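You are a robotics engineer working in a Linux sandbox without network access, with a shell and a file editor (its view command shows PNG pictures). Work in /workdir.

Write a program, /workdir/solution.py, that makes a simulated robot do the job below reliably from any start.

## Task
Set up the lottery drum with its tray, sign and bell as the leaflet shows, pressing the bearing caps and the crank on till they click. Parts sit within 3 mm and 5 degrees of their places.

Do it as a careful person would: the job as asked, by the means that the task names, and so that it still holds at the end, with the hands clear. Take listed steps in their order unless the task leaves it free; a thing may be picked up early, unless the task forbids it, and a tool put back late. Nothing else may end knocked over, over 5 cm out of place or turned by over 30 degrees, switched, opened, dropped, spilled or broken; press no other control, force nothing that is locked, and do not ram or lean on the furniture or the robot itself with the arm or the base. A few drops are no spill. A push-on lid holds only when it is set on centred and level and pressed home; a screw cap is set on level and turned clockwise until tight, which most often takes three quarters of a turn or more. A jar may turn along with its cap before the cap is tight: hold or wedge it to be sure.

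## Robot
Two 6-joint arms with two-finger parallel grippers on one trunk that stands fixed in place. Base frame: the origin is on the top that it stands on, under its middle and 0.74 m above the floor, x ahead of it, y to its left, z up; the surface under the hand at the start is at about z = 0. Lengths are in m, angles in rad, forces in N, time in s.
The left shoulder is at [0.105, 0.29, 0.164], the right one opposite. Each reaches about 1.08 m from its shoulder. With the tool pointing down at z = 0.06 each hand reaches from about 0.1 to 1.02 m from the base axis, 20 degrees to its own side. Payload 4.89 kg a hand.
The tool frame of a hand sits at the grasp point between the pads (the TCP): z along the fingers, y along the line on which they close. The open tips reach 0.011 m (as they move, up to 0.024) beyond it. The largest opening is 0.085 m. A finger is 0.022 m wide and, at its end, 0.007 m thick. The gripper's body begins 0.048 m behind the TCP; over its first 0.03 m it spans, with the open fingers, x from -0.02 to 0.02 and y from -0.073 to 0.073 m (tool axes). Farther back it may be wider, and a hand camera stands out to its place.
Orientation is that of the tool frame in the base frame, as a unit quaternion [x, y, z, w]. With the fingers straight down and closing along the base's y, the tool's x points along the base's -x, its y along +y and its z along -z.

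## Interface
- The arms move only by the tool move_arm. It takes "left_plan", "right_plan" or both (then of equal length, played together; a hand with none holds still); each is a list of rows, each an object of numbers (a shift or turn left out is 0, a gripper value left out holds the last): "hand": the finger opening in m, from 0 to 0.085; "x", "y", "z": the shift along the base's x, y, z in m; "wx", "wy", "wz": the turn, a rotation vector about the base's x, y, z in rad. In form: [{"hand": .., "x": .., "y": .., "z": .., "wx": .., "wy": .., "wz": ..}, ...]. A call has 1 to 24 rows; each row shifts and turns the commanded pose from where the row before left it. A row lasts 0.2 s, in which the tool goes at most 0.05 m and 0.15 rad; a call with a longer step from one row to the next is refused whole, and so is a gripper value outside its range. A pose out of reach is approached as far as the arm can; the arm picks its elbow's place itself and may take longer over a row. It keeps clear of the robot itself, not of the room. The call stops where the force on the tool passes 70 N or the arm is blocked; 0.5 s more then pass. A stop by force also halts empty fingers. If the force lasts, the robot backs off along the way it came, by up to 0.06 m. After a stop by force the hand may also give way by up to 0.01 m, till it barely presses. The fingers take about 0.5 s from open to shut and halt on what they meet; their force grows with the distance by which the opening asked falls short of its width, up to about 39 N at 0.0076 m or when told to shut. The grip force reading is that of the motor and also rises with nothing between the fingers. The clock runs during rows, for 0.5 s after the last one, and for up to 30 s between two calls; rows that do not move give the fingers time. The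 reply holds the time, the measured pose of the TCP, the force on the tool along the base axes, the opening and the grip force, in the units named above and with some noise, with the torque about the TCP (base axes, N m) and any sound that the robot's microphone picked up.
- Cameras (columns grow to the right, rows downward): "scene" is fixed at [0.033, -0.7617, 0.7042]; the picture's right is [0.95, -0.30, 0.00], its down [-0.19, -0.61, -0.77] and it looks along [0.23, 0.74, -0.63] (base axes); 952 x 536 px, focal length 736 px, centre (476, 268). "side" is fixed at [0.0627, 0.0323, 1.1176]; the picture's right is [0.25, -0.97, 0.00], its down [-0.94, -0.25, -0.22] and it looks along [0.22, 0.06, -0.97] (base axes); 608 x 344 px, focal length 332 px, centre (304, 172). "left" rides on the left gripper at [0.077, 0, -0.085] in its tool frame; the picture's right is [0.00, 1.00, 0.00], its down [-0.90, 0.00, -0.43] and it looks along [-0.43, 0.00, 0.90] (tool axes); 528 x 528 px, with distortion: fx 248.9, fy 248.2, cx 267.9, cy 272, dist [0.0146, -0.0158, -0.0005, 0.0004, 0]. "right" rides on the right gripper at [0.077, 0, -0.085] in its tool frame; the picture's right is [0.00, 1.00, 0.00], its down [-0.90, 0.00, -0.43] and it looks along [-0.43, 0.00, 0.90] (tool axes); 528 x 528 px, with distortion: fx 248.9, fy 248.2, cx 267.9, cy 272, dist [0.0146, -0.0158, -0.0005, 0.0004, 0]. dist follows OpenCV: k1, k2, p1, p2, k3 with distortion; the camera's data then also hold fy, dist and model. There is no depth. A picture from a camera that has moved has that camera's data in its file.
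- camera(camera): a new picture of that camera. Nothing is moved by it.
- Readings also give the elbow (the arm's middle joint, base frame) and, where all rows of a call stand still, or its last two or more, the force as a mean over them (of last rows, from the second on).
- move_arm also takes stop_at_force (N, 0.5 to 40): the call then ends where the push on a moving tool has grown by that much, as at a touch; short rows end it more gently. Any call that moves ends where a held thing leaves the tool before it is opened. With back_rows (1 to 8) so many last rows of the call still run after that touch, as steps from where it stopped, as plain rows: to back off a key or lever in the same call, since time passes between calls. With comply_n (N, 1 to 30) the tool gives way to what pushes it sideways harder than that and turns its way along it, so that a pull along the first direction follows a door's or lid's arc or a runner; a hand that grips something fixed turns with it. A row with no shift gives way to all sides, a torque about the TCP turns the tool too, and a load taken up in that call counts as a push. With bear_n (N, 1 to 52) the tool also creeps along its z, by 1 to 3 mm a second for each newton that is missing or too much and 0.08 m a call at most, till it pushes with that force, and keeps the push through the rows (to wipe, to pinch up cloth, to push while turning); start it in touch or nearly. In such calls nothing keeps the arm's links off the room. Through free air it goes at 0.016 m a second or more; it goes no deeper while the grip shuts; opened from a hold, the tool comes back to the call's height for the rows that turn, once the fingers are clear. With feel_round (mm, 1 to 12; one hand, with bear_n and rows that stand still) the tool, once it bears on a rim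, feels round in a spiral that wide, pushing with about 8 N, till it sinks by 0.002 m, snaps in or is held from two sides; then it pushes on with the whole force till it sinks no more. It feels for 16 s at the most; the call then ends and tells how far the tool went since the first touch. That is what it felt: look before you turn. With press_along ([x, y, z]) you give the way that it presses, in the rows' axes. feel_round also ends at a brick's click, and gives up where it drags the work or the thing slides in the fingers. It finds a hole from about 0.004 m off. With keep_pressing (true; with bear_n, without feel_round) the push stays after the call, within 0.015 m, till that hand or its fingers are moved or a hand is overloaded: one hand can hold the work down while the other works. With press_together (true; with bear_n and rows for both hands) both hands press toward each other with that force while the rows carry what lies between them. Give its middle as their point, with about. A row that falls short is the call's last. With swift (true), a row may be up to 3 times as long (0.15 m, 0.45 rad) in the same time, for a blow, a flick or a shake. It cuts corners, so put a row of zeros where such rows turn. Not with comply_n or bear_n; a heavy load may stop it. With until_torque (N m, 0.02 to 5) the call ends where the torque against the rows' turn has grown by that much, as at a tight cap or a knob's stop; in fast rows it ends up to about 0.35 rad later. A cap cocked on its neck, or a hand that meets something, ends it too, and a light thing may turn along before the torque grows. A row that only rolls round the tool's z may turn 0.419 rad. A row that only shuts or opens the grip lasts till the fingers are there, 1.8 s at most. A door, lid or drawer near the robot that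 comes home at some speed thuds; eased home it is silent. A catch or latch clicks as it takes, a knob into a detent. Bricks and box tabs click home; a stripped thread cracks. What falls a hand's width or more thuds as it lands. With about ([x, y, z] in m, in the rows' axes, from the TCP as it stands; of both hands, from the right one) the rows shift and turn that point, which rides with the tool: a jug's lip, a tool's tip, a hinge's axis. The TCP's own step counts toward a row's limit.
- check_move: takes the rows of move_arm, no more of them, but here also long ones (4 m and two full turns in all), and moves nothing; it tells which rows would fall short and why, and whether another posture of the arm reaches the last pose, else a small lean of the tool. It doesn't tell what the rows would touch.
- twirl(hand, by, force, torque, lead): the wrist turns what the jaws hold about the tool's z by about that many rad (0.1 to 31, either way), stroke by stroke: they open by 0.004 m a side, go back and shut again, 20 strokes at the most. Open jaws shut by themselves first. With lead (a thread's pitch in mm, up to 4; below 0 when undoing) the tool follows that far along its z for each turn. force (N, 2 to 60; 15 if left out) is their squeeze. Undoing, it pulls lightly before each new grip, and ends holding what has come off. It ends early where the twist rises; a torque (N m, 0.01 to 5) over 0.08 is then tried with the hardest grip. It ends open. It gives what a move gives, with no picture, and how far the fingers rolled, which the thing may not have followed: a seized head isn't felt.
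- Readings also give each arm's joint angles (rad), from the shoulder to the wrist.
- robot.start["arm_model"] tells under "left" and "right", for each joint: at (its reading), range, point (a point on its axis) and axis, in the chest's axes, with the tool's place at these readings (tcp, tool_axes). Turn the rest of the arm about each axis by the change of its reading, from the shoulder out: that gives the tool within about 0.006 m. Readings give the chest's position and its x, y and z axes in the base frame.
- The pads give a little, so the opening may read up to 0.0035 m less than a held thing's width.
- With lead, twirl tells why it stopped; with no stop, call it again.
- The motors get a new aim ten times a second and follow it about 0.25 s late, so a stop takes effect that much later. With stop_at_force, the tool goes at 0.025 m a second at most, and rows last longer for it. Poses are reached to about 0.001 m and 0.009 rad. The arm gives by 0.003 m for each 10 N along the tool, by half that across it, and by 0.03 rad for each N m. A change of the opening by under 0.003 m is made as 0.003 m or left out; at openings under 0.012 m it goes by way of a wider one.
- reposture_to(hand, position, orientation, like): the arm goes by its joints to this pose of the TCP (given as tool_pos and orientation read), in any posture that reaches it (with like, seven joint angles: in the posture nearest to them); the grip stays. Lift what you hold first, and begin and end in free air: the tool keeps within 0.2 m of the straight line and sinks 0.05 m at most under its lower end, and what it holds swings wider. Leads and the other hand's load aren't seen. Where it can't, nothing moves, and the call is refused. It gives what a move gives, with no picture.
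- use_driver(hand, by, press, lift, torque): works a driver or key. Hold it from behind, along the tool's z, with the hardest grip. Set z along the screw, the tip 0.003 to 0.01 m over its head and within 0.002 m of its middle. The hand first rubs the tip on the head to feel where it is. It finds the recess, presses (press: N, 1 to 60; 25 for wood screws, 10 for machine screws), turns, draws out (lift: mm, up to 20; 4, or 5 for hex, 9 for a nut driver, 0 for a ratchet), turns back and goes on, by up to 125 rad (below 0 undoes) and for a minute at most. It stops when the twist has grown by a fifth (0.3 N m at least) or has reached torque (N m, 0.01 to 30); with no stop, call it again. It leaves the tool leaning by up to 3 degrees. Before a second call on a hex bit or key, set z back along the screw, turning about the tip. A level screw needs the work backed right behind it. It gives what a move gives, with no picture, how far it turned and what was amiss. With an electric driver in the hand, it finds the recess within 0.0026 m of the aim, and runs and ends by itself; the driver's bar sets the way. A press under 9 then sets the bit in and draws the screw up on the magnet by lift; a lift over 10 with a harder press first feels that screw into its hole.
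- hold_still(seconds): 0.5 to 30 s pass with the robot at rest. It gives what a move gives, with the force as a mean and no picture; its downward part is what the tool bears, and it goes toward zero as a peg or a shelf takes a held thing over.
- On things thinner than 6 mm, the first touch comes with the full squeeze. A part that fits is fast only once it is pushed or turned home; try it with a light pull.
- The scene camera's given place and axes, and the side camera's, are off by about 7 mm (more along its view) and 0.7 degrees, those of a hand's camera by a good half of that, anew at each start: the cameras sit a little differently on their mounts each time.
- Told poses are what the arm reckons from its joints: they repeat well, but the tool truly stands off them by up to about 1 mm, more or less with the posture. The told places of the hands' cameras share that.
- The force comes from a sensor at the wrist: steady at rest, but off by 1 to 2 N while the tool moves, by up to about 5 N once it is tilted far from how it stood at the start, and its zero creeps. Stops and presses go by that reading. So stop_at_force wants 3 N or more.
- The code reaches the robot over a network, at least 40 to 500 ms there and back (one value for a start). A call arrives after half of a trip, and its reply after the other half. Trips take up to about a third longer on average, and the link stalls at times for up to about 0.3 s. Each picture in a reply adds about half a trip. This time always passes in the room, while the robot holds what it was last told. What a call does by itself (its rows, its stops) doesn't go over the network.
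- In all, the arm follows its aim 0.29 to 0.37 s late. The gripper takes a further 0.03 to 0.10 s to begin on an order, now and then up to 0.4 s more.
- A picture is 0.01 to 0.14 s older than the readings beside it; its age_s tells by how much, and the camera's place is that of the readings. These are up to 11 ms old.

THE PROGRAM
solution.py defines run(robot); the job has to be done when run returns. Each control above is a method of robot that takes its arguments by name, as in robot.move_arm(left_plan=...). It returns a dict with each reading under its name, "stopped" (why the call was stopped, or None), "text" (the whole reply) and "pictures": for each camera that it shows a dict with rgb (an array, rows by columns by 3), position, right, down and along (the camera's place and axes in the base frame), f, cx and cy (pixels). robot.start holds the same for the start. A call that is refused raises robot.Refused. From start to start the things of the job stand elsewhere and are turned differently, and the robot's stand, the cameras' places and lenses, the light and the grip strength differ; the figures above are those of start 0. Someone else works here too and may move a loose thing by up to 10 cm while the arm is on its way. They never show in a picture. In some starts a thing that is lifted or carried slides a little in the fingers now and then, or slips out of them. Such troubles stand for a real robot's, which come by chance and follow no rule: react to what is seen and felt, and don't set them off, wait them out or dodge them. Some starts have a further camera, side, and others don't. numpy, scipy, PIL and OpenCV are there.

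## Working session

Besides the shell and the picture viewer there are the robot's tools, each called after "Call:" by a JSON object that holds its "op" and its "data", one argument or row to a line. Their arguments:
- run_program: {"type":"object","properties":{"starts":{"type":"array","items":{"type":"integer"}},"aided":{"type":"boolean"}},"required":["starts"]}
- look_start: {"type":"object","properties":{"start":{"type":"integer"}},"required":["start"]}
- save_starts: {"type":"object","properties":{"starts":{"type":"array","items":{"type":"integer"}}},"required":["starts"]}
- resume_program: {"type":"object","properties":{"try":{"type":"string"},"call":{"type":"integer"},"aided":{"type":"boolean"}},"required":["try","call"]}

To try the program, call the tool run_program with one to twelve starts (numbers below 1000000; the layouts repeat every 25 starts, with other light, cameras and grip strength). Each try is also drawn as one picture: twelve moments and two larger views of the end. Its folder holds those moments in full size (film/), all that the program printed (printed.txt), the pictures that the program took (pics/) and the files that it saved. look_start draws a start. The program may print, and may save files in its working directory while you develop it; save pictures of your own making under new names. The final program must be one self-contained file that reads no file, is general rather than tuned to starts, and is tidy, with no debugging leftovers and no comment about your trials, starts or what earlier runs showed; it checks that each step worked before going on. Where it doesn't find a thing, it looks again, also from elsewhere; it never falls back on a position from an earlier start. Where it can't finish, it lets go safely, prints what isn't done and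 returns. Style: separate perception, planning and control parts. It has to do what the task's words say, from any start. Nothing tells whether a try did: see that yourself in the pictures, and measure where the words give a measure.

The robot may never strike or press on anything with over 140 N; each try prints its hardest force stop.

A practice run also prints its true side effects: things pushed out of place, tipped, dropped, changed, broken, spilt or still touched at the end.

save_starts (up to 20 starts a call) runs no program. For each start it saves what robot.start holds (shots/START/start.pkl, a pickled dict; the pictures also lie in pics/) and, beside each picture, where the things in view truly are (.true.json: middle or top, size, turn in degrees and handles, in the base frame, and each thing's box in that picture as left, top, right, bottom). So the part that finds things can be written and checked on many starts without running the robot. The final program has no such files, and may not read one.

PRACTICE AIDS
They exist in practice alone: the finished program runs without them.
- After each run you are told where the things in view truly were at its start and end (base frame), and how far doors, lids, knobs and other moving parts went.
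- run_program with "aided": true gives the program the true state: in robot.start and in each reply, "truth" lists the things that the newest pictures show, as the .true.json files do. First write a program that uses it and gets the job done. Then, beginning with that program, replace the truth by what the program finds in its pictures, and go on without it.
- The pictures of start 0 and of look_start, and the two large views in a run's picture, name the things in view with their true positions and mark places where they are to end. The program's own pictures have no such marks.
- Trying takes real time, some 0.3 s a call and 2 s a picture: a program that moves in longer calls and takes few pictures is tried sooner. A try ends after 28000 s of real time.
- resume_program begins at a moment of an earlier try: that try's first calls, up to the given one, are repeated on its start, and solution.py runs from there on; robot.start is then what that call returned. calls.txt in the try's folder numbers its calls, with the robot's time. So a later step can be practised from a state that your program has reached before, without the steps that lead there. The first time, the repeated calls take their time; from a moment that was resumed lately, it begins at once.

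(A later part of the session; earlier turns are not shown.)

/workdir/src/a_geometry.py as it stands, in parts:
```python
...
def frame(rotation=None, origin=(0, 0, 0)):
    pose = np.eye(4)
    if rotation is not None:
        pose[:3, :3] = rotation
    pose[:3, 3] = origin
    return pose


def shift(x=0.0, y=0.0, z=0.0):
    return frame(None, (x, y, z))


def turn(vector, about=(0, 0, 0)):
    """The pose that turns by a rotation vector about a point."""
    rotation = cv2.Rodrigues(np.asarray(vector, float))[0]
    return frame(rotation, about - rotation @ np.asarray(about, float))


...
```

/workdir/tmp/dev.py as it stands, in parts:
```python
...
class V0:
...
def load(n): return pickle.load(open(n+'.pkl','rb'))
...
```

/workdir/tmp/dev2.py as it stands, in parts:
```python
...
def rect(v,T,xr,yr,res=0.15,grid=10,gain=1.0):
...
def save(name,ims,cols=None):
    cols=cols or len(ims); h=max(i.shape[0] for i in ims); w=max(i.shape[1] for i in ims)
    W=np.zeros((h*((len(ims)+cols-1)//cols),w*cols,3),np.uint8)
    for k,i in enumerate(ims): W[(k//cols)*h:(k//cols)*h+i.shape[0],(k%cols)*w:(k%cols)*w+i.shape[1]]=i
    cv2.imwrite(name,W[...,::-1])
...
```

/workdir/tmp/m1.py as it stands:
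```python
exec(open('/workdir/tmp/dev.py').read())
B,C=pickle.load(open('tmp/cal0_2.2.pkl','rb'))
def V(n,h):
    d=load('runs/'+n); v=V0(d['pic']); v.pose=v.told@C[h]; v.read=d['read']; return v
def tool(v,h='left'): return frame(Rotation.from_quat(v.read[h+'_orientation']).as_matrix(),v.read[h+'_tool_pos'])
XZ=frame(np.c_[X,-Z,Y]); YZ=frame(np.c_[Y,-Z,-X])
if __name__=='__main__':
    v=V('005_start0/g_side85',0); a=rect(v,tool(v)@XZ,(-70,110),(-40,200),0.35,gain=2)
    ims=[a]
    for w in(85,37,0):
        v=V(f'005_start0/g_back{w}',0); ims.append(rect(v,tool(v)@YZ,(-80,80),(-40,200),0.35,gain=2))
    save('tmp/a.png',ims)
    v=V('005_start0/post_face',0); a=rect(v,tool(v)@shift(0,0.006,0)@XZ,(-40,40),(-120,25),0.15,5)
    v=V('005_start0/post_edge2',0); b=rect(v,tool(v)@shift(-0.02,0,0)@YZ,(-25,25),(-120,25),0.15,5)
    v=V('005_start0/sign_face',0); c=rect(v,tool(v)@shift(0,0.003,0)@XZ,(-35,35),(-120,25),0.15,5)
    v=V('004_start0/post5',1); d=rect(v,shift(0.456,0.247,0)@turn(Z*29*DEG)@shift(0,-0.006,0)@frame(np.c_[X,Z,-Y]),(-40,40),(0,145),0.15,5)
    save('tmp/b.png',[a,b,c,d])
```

View /workdir/tmp/a.png

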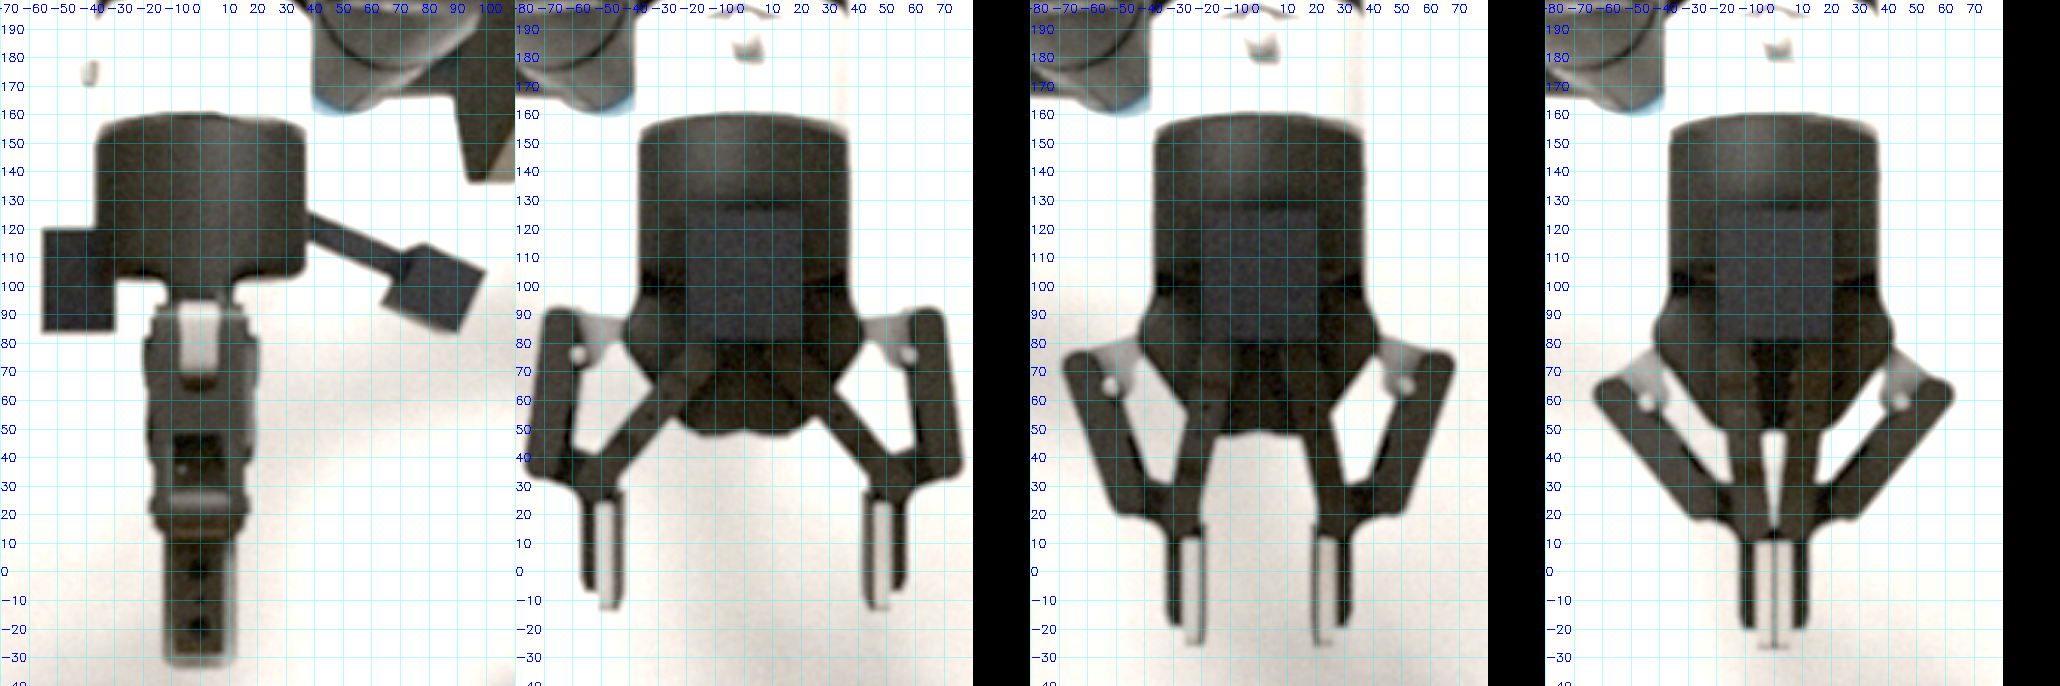

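View /workdir/tmp/b.png

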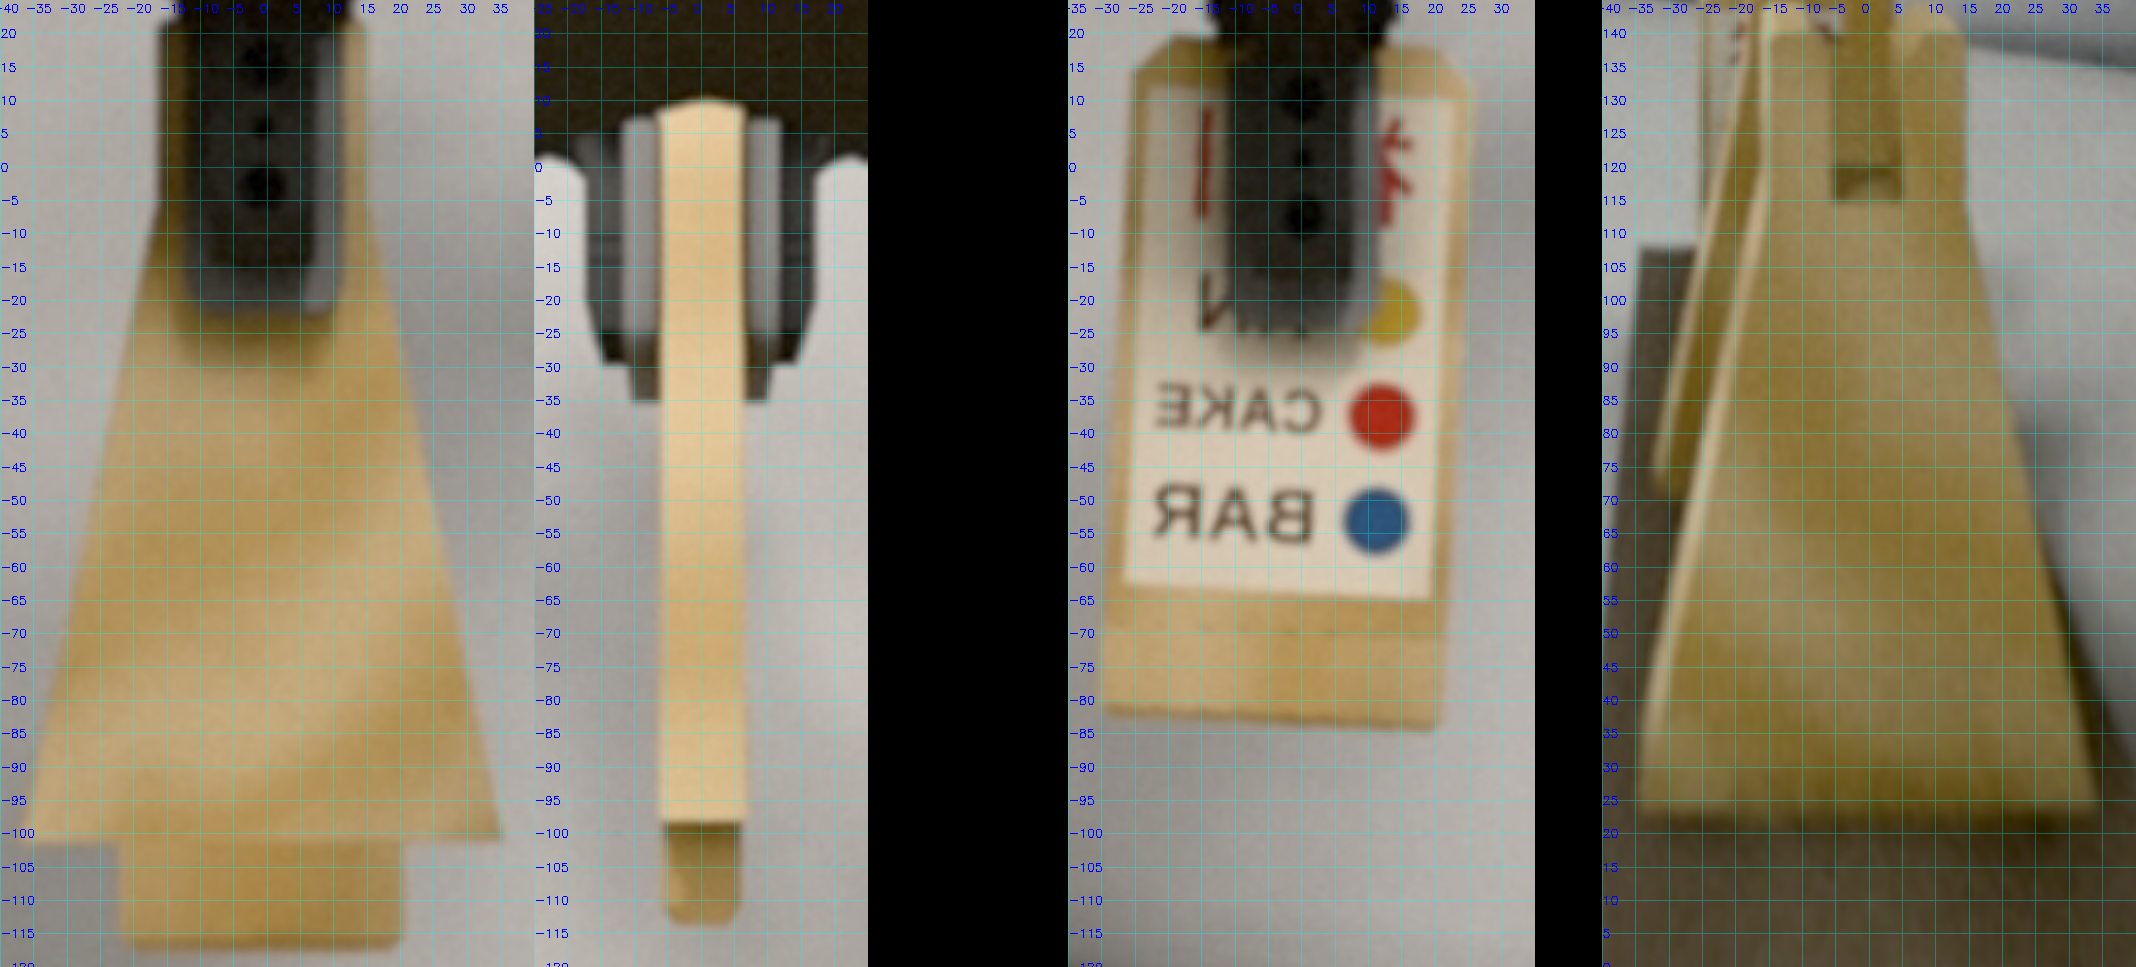

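```bash
cd /workdir; cat > tmp/m2.py <<'E'
__name__='x'
exec(open('/workdir/tmp/m1.py').read())
UP=frame(np.c_[X,Z,-Y])
Dr=shift(0.452,-0.213,0.0695)@turn(Z*(-88)*DEG)
a=rect(V('004_start0/drum3',0),Dr,(-60,65),(-25,25),0.13,5)
b=rect(V('004_start0/drum4',0),Dr,(-60,65),(-25,25),0.13,5)
c=rect(V('004_start0/drum0',0),Dr@shift(0,0,0.0695),(-60,65),(-35,35),0.13,5)
d=rect(V('004_start0/drum1',0),Dr@shift(0.015,0,0)@turn(Z*90*DEG)@UP,(-75,75),(-75,75),0.28,10)
save('tmp/a.png',[a,b,c,d],2)
Cr=shift(0.312,-0.241,0.011)@turn(Z*(-150)*DEG)
a=rect(V('004_start0/crank4',0),Cr,(-45,45),(-40,40),0.14,5,gain=2)
b=rect(V('004_start0/crank3',0),Cr,(-45,45),(-40,40),0.14,5,gain=2)
c=rect(V('004_start0/crank2',0),Cr@shift(0,-0.028,0)@UP,(-45,45),(-20,40),0.14,5,gain=3)
d=rect(V('004_start0/bell0',0),shift(0.348,-0.351,0)@turn(Z*60*DEG)@UP,(-35,35),(-15,105),0.2,5)
e=rect(V('004_start0/crank2',0),shift(0.348,-0.351,0)@turn(Z*30*DEG)@UP,(-35,35),(-15,105),0.2,5)
save('tmp/b.png',[a,b,c,np.hstack([d,e])],2)
E
python3 tmp/m2.py
```

```text
(no output)
```

View /workdir/tmp/a.png

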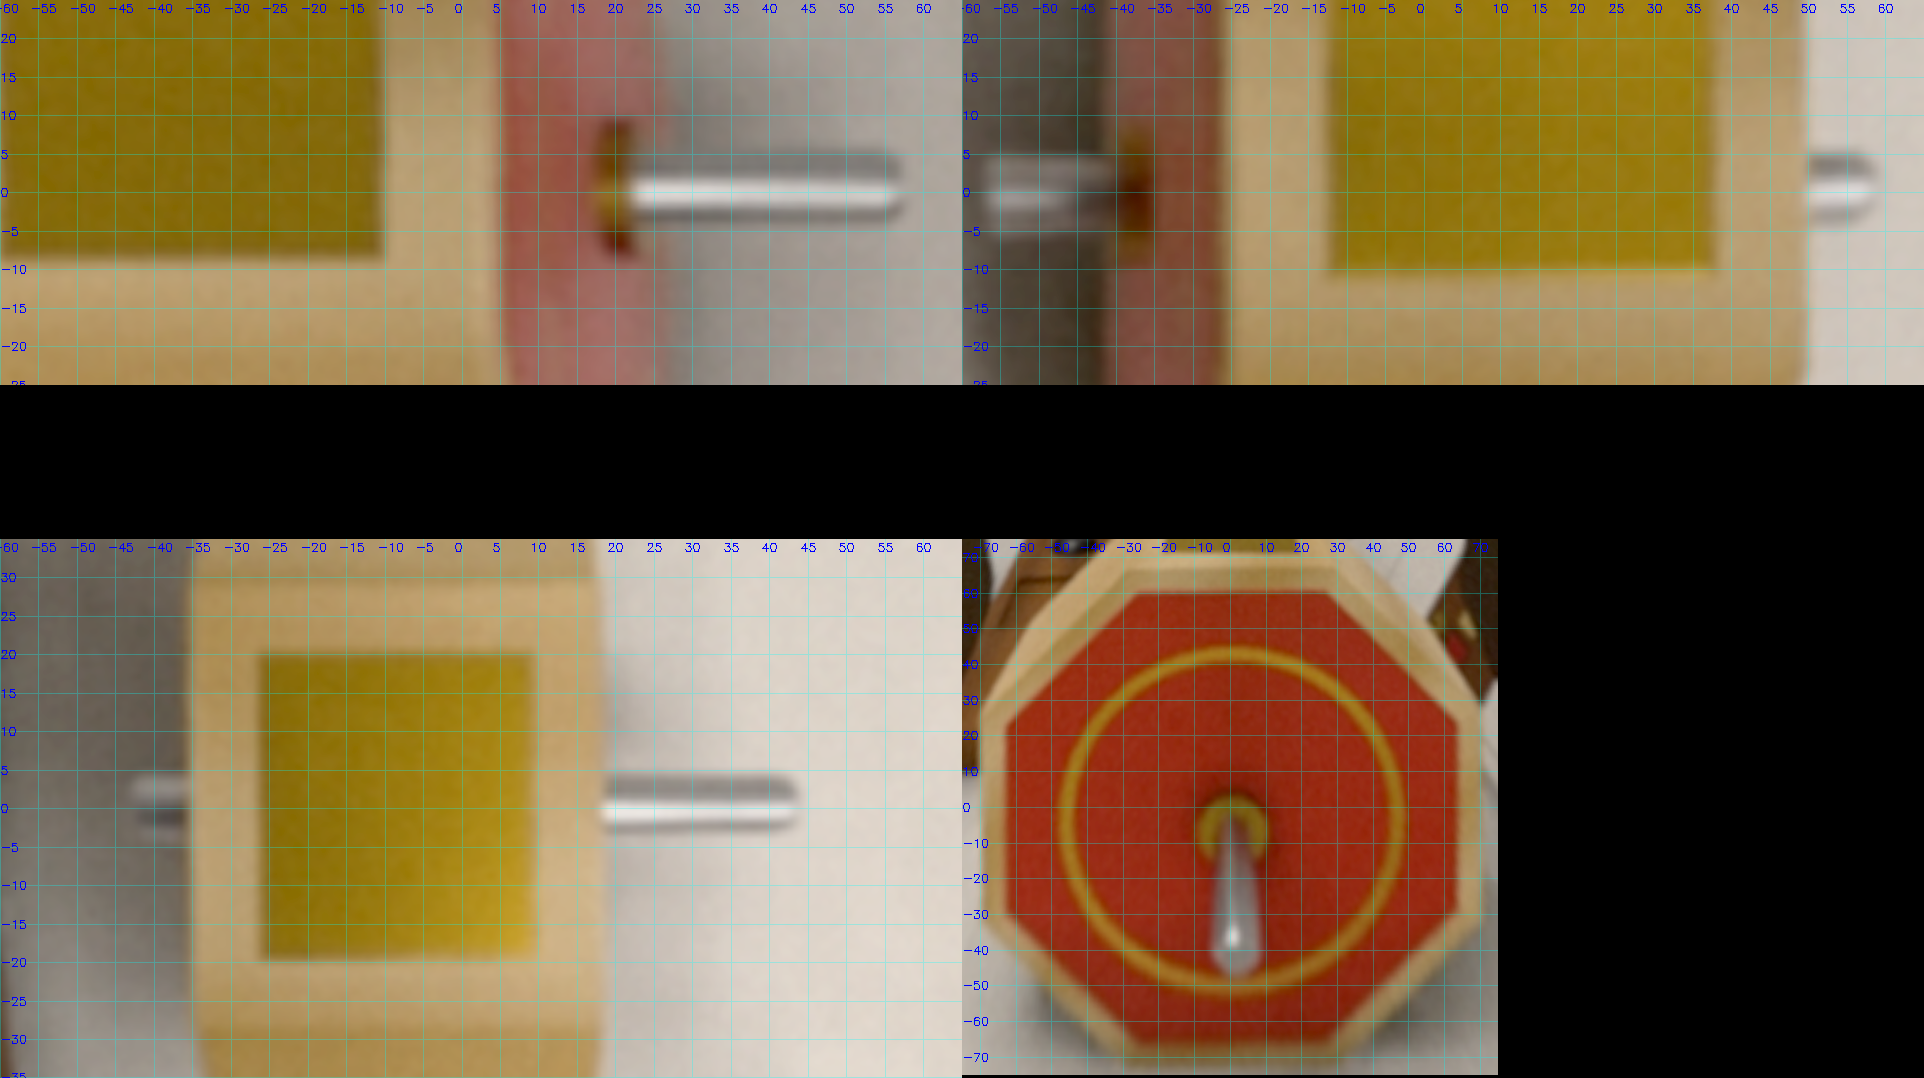

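View /workdir/tmp/b.png

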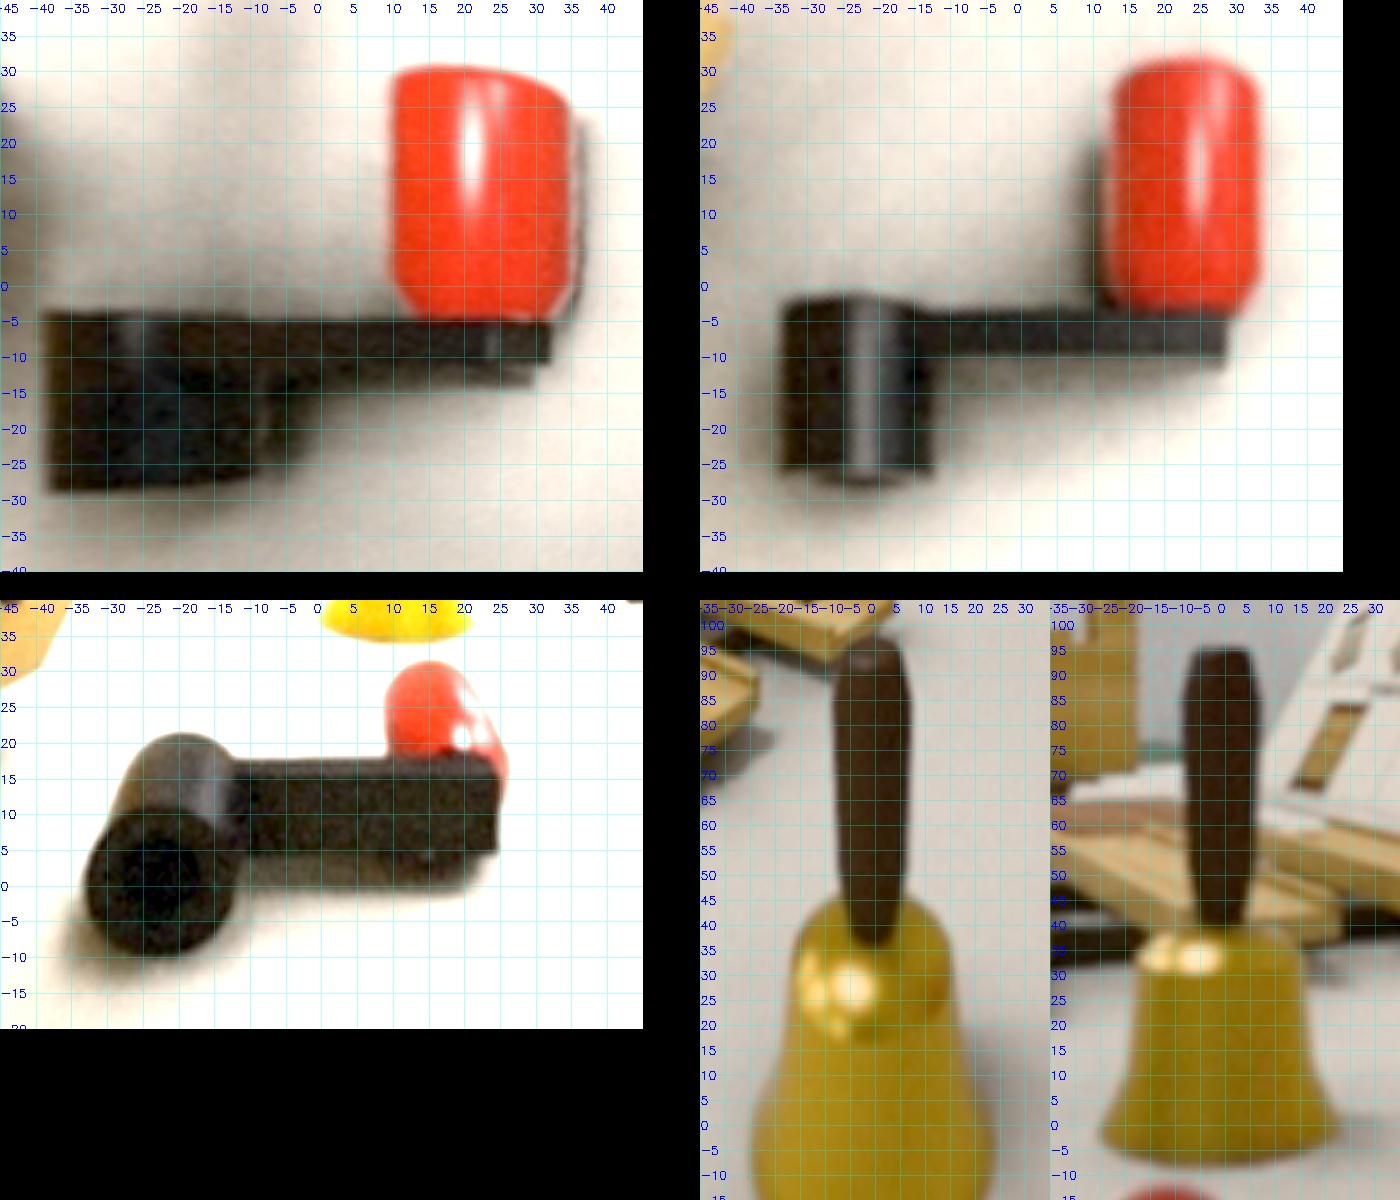

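```bash
cd /workdir; cat > tmp/m3.py <<'E'
exec(open('/workdir/tmp/dev.py').read())
ims=[]
for s in (0,1,2,4,5,7,9,11):
    r=pickle.load(open(f'shots/{s}/start.pkl','rb'))
    v=V0(r['pictures']['side']); ims.append(rect(v,frame(np.c_[-Y,X,Z]),(-1000,700),(-200,900),2.6,100))
save('tmp/a.png',ims,3)
E
python3 tmp/m3.py
```

```text
(no output)
```

View /workdir/tmp/a.png

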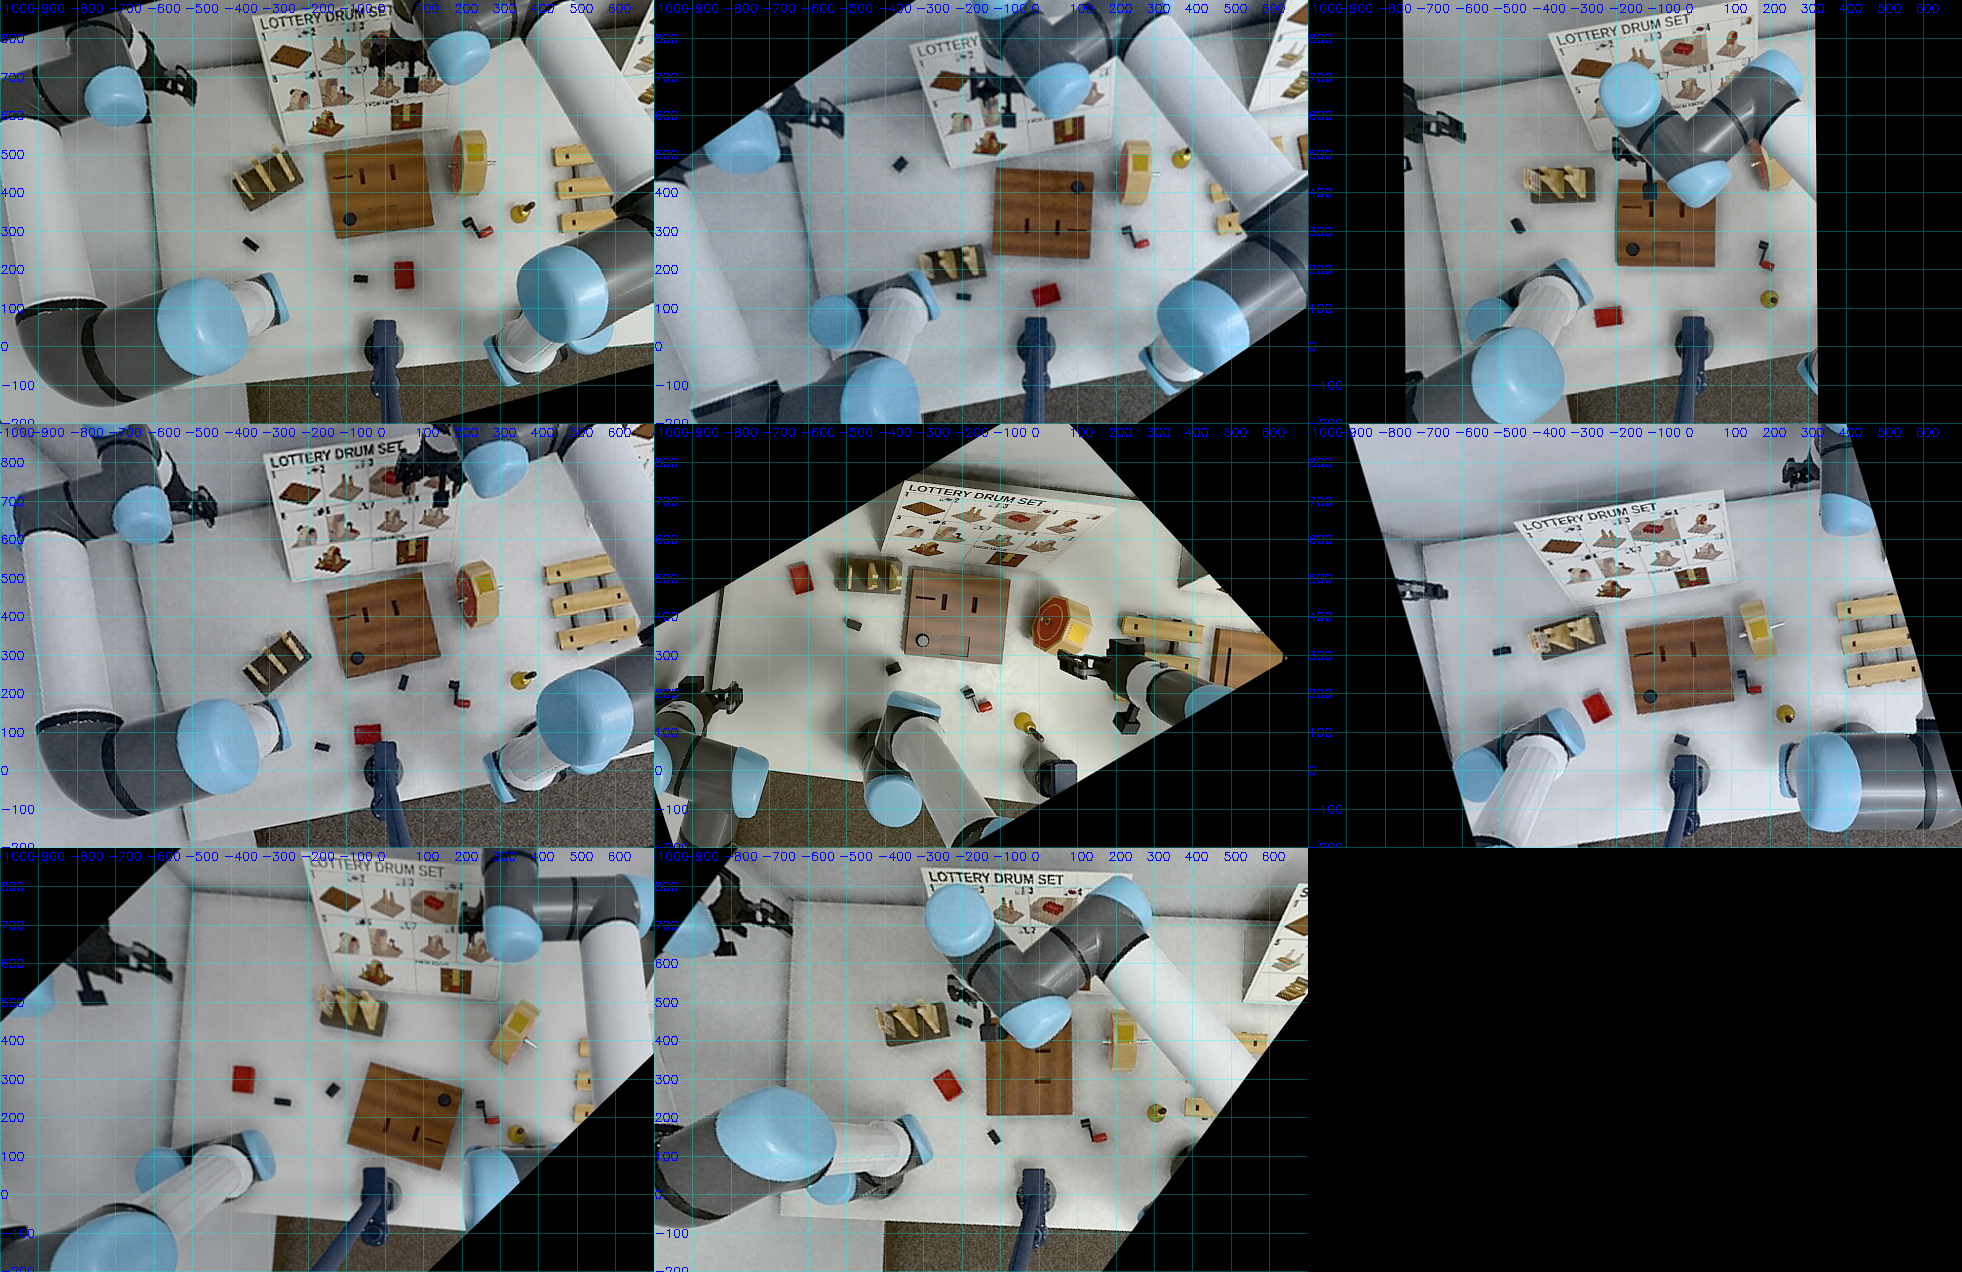

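```bash
cd /workdir; cat > tmp/m3.py <<'E'
__name__='x'
exec(open('/workdir/tmp/m1.py').read())
UP=frame(np.c_[X,Z,-Y])
def S(s,c): return V0(pickle.load(open(f'shots/{s}/start.pkl','rb'))['pictures'][c])
ims=[rect(S(s,'scene'),UP,(-130,110),(-30,190),0.5,20,1.6) for s in (3,8)]
ims.append(rect(S(0,'side'),shift(0,0,0.08)@frame(np.c_[-Y,X,Z]),(-120,120),(-120,100),0.5,20,1.6))
ims.append(rect(V('004_start0/drum1',0),shift(0,-0.02,0)@UP,(-130,110),(-30,190),0.5,20,1.6))
# leaflet plane
Lf=shift(0.641,0.052,0)@turn(Z*6*DEG)
for tilt in(30,):
    P=Lf@shift(-0.0965,0,0.002)@turn(Y*tilt*DEG)@frame(np.c_[-Y,Z,-X])
    ims.append(rect(V('003_start0/leaf10',0),P,(-230,10),(-10,320),0.5,20))
    ims.append(rect(V('003_start0/leaf10',0),P,(-10,230),(-10,320),0.5,20))
    ims.append(rect(S(0,'right'),P,(-230,10),(-10,320),0.5,20))
ims.append(rect(V('004_start0/drum1',0),Lf@shift(0,-0.21,0)@UP,(-120,120),(-20,300),0.5,20))
W=np.vstack([np.hstack(ims[:4]),np.hstack([np.pad(i,((0,660-i.shape[0]),(0,0),(0,0))) for i in ims[4:]])])
save('tmp/a.png',[W])
E
python3 tmp/m3.py
```

```text
(no output)
```

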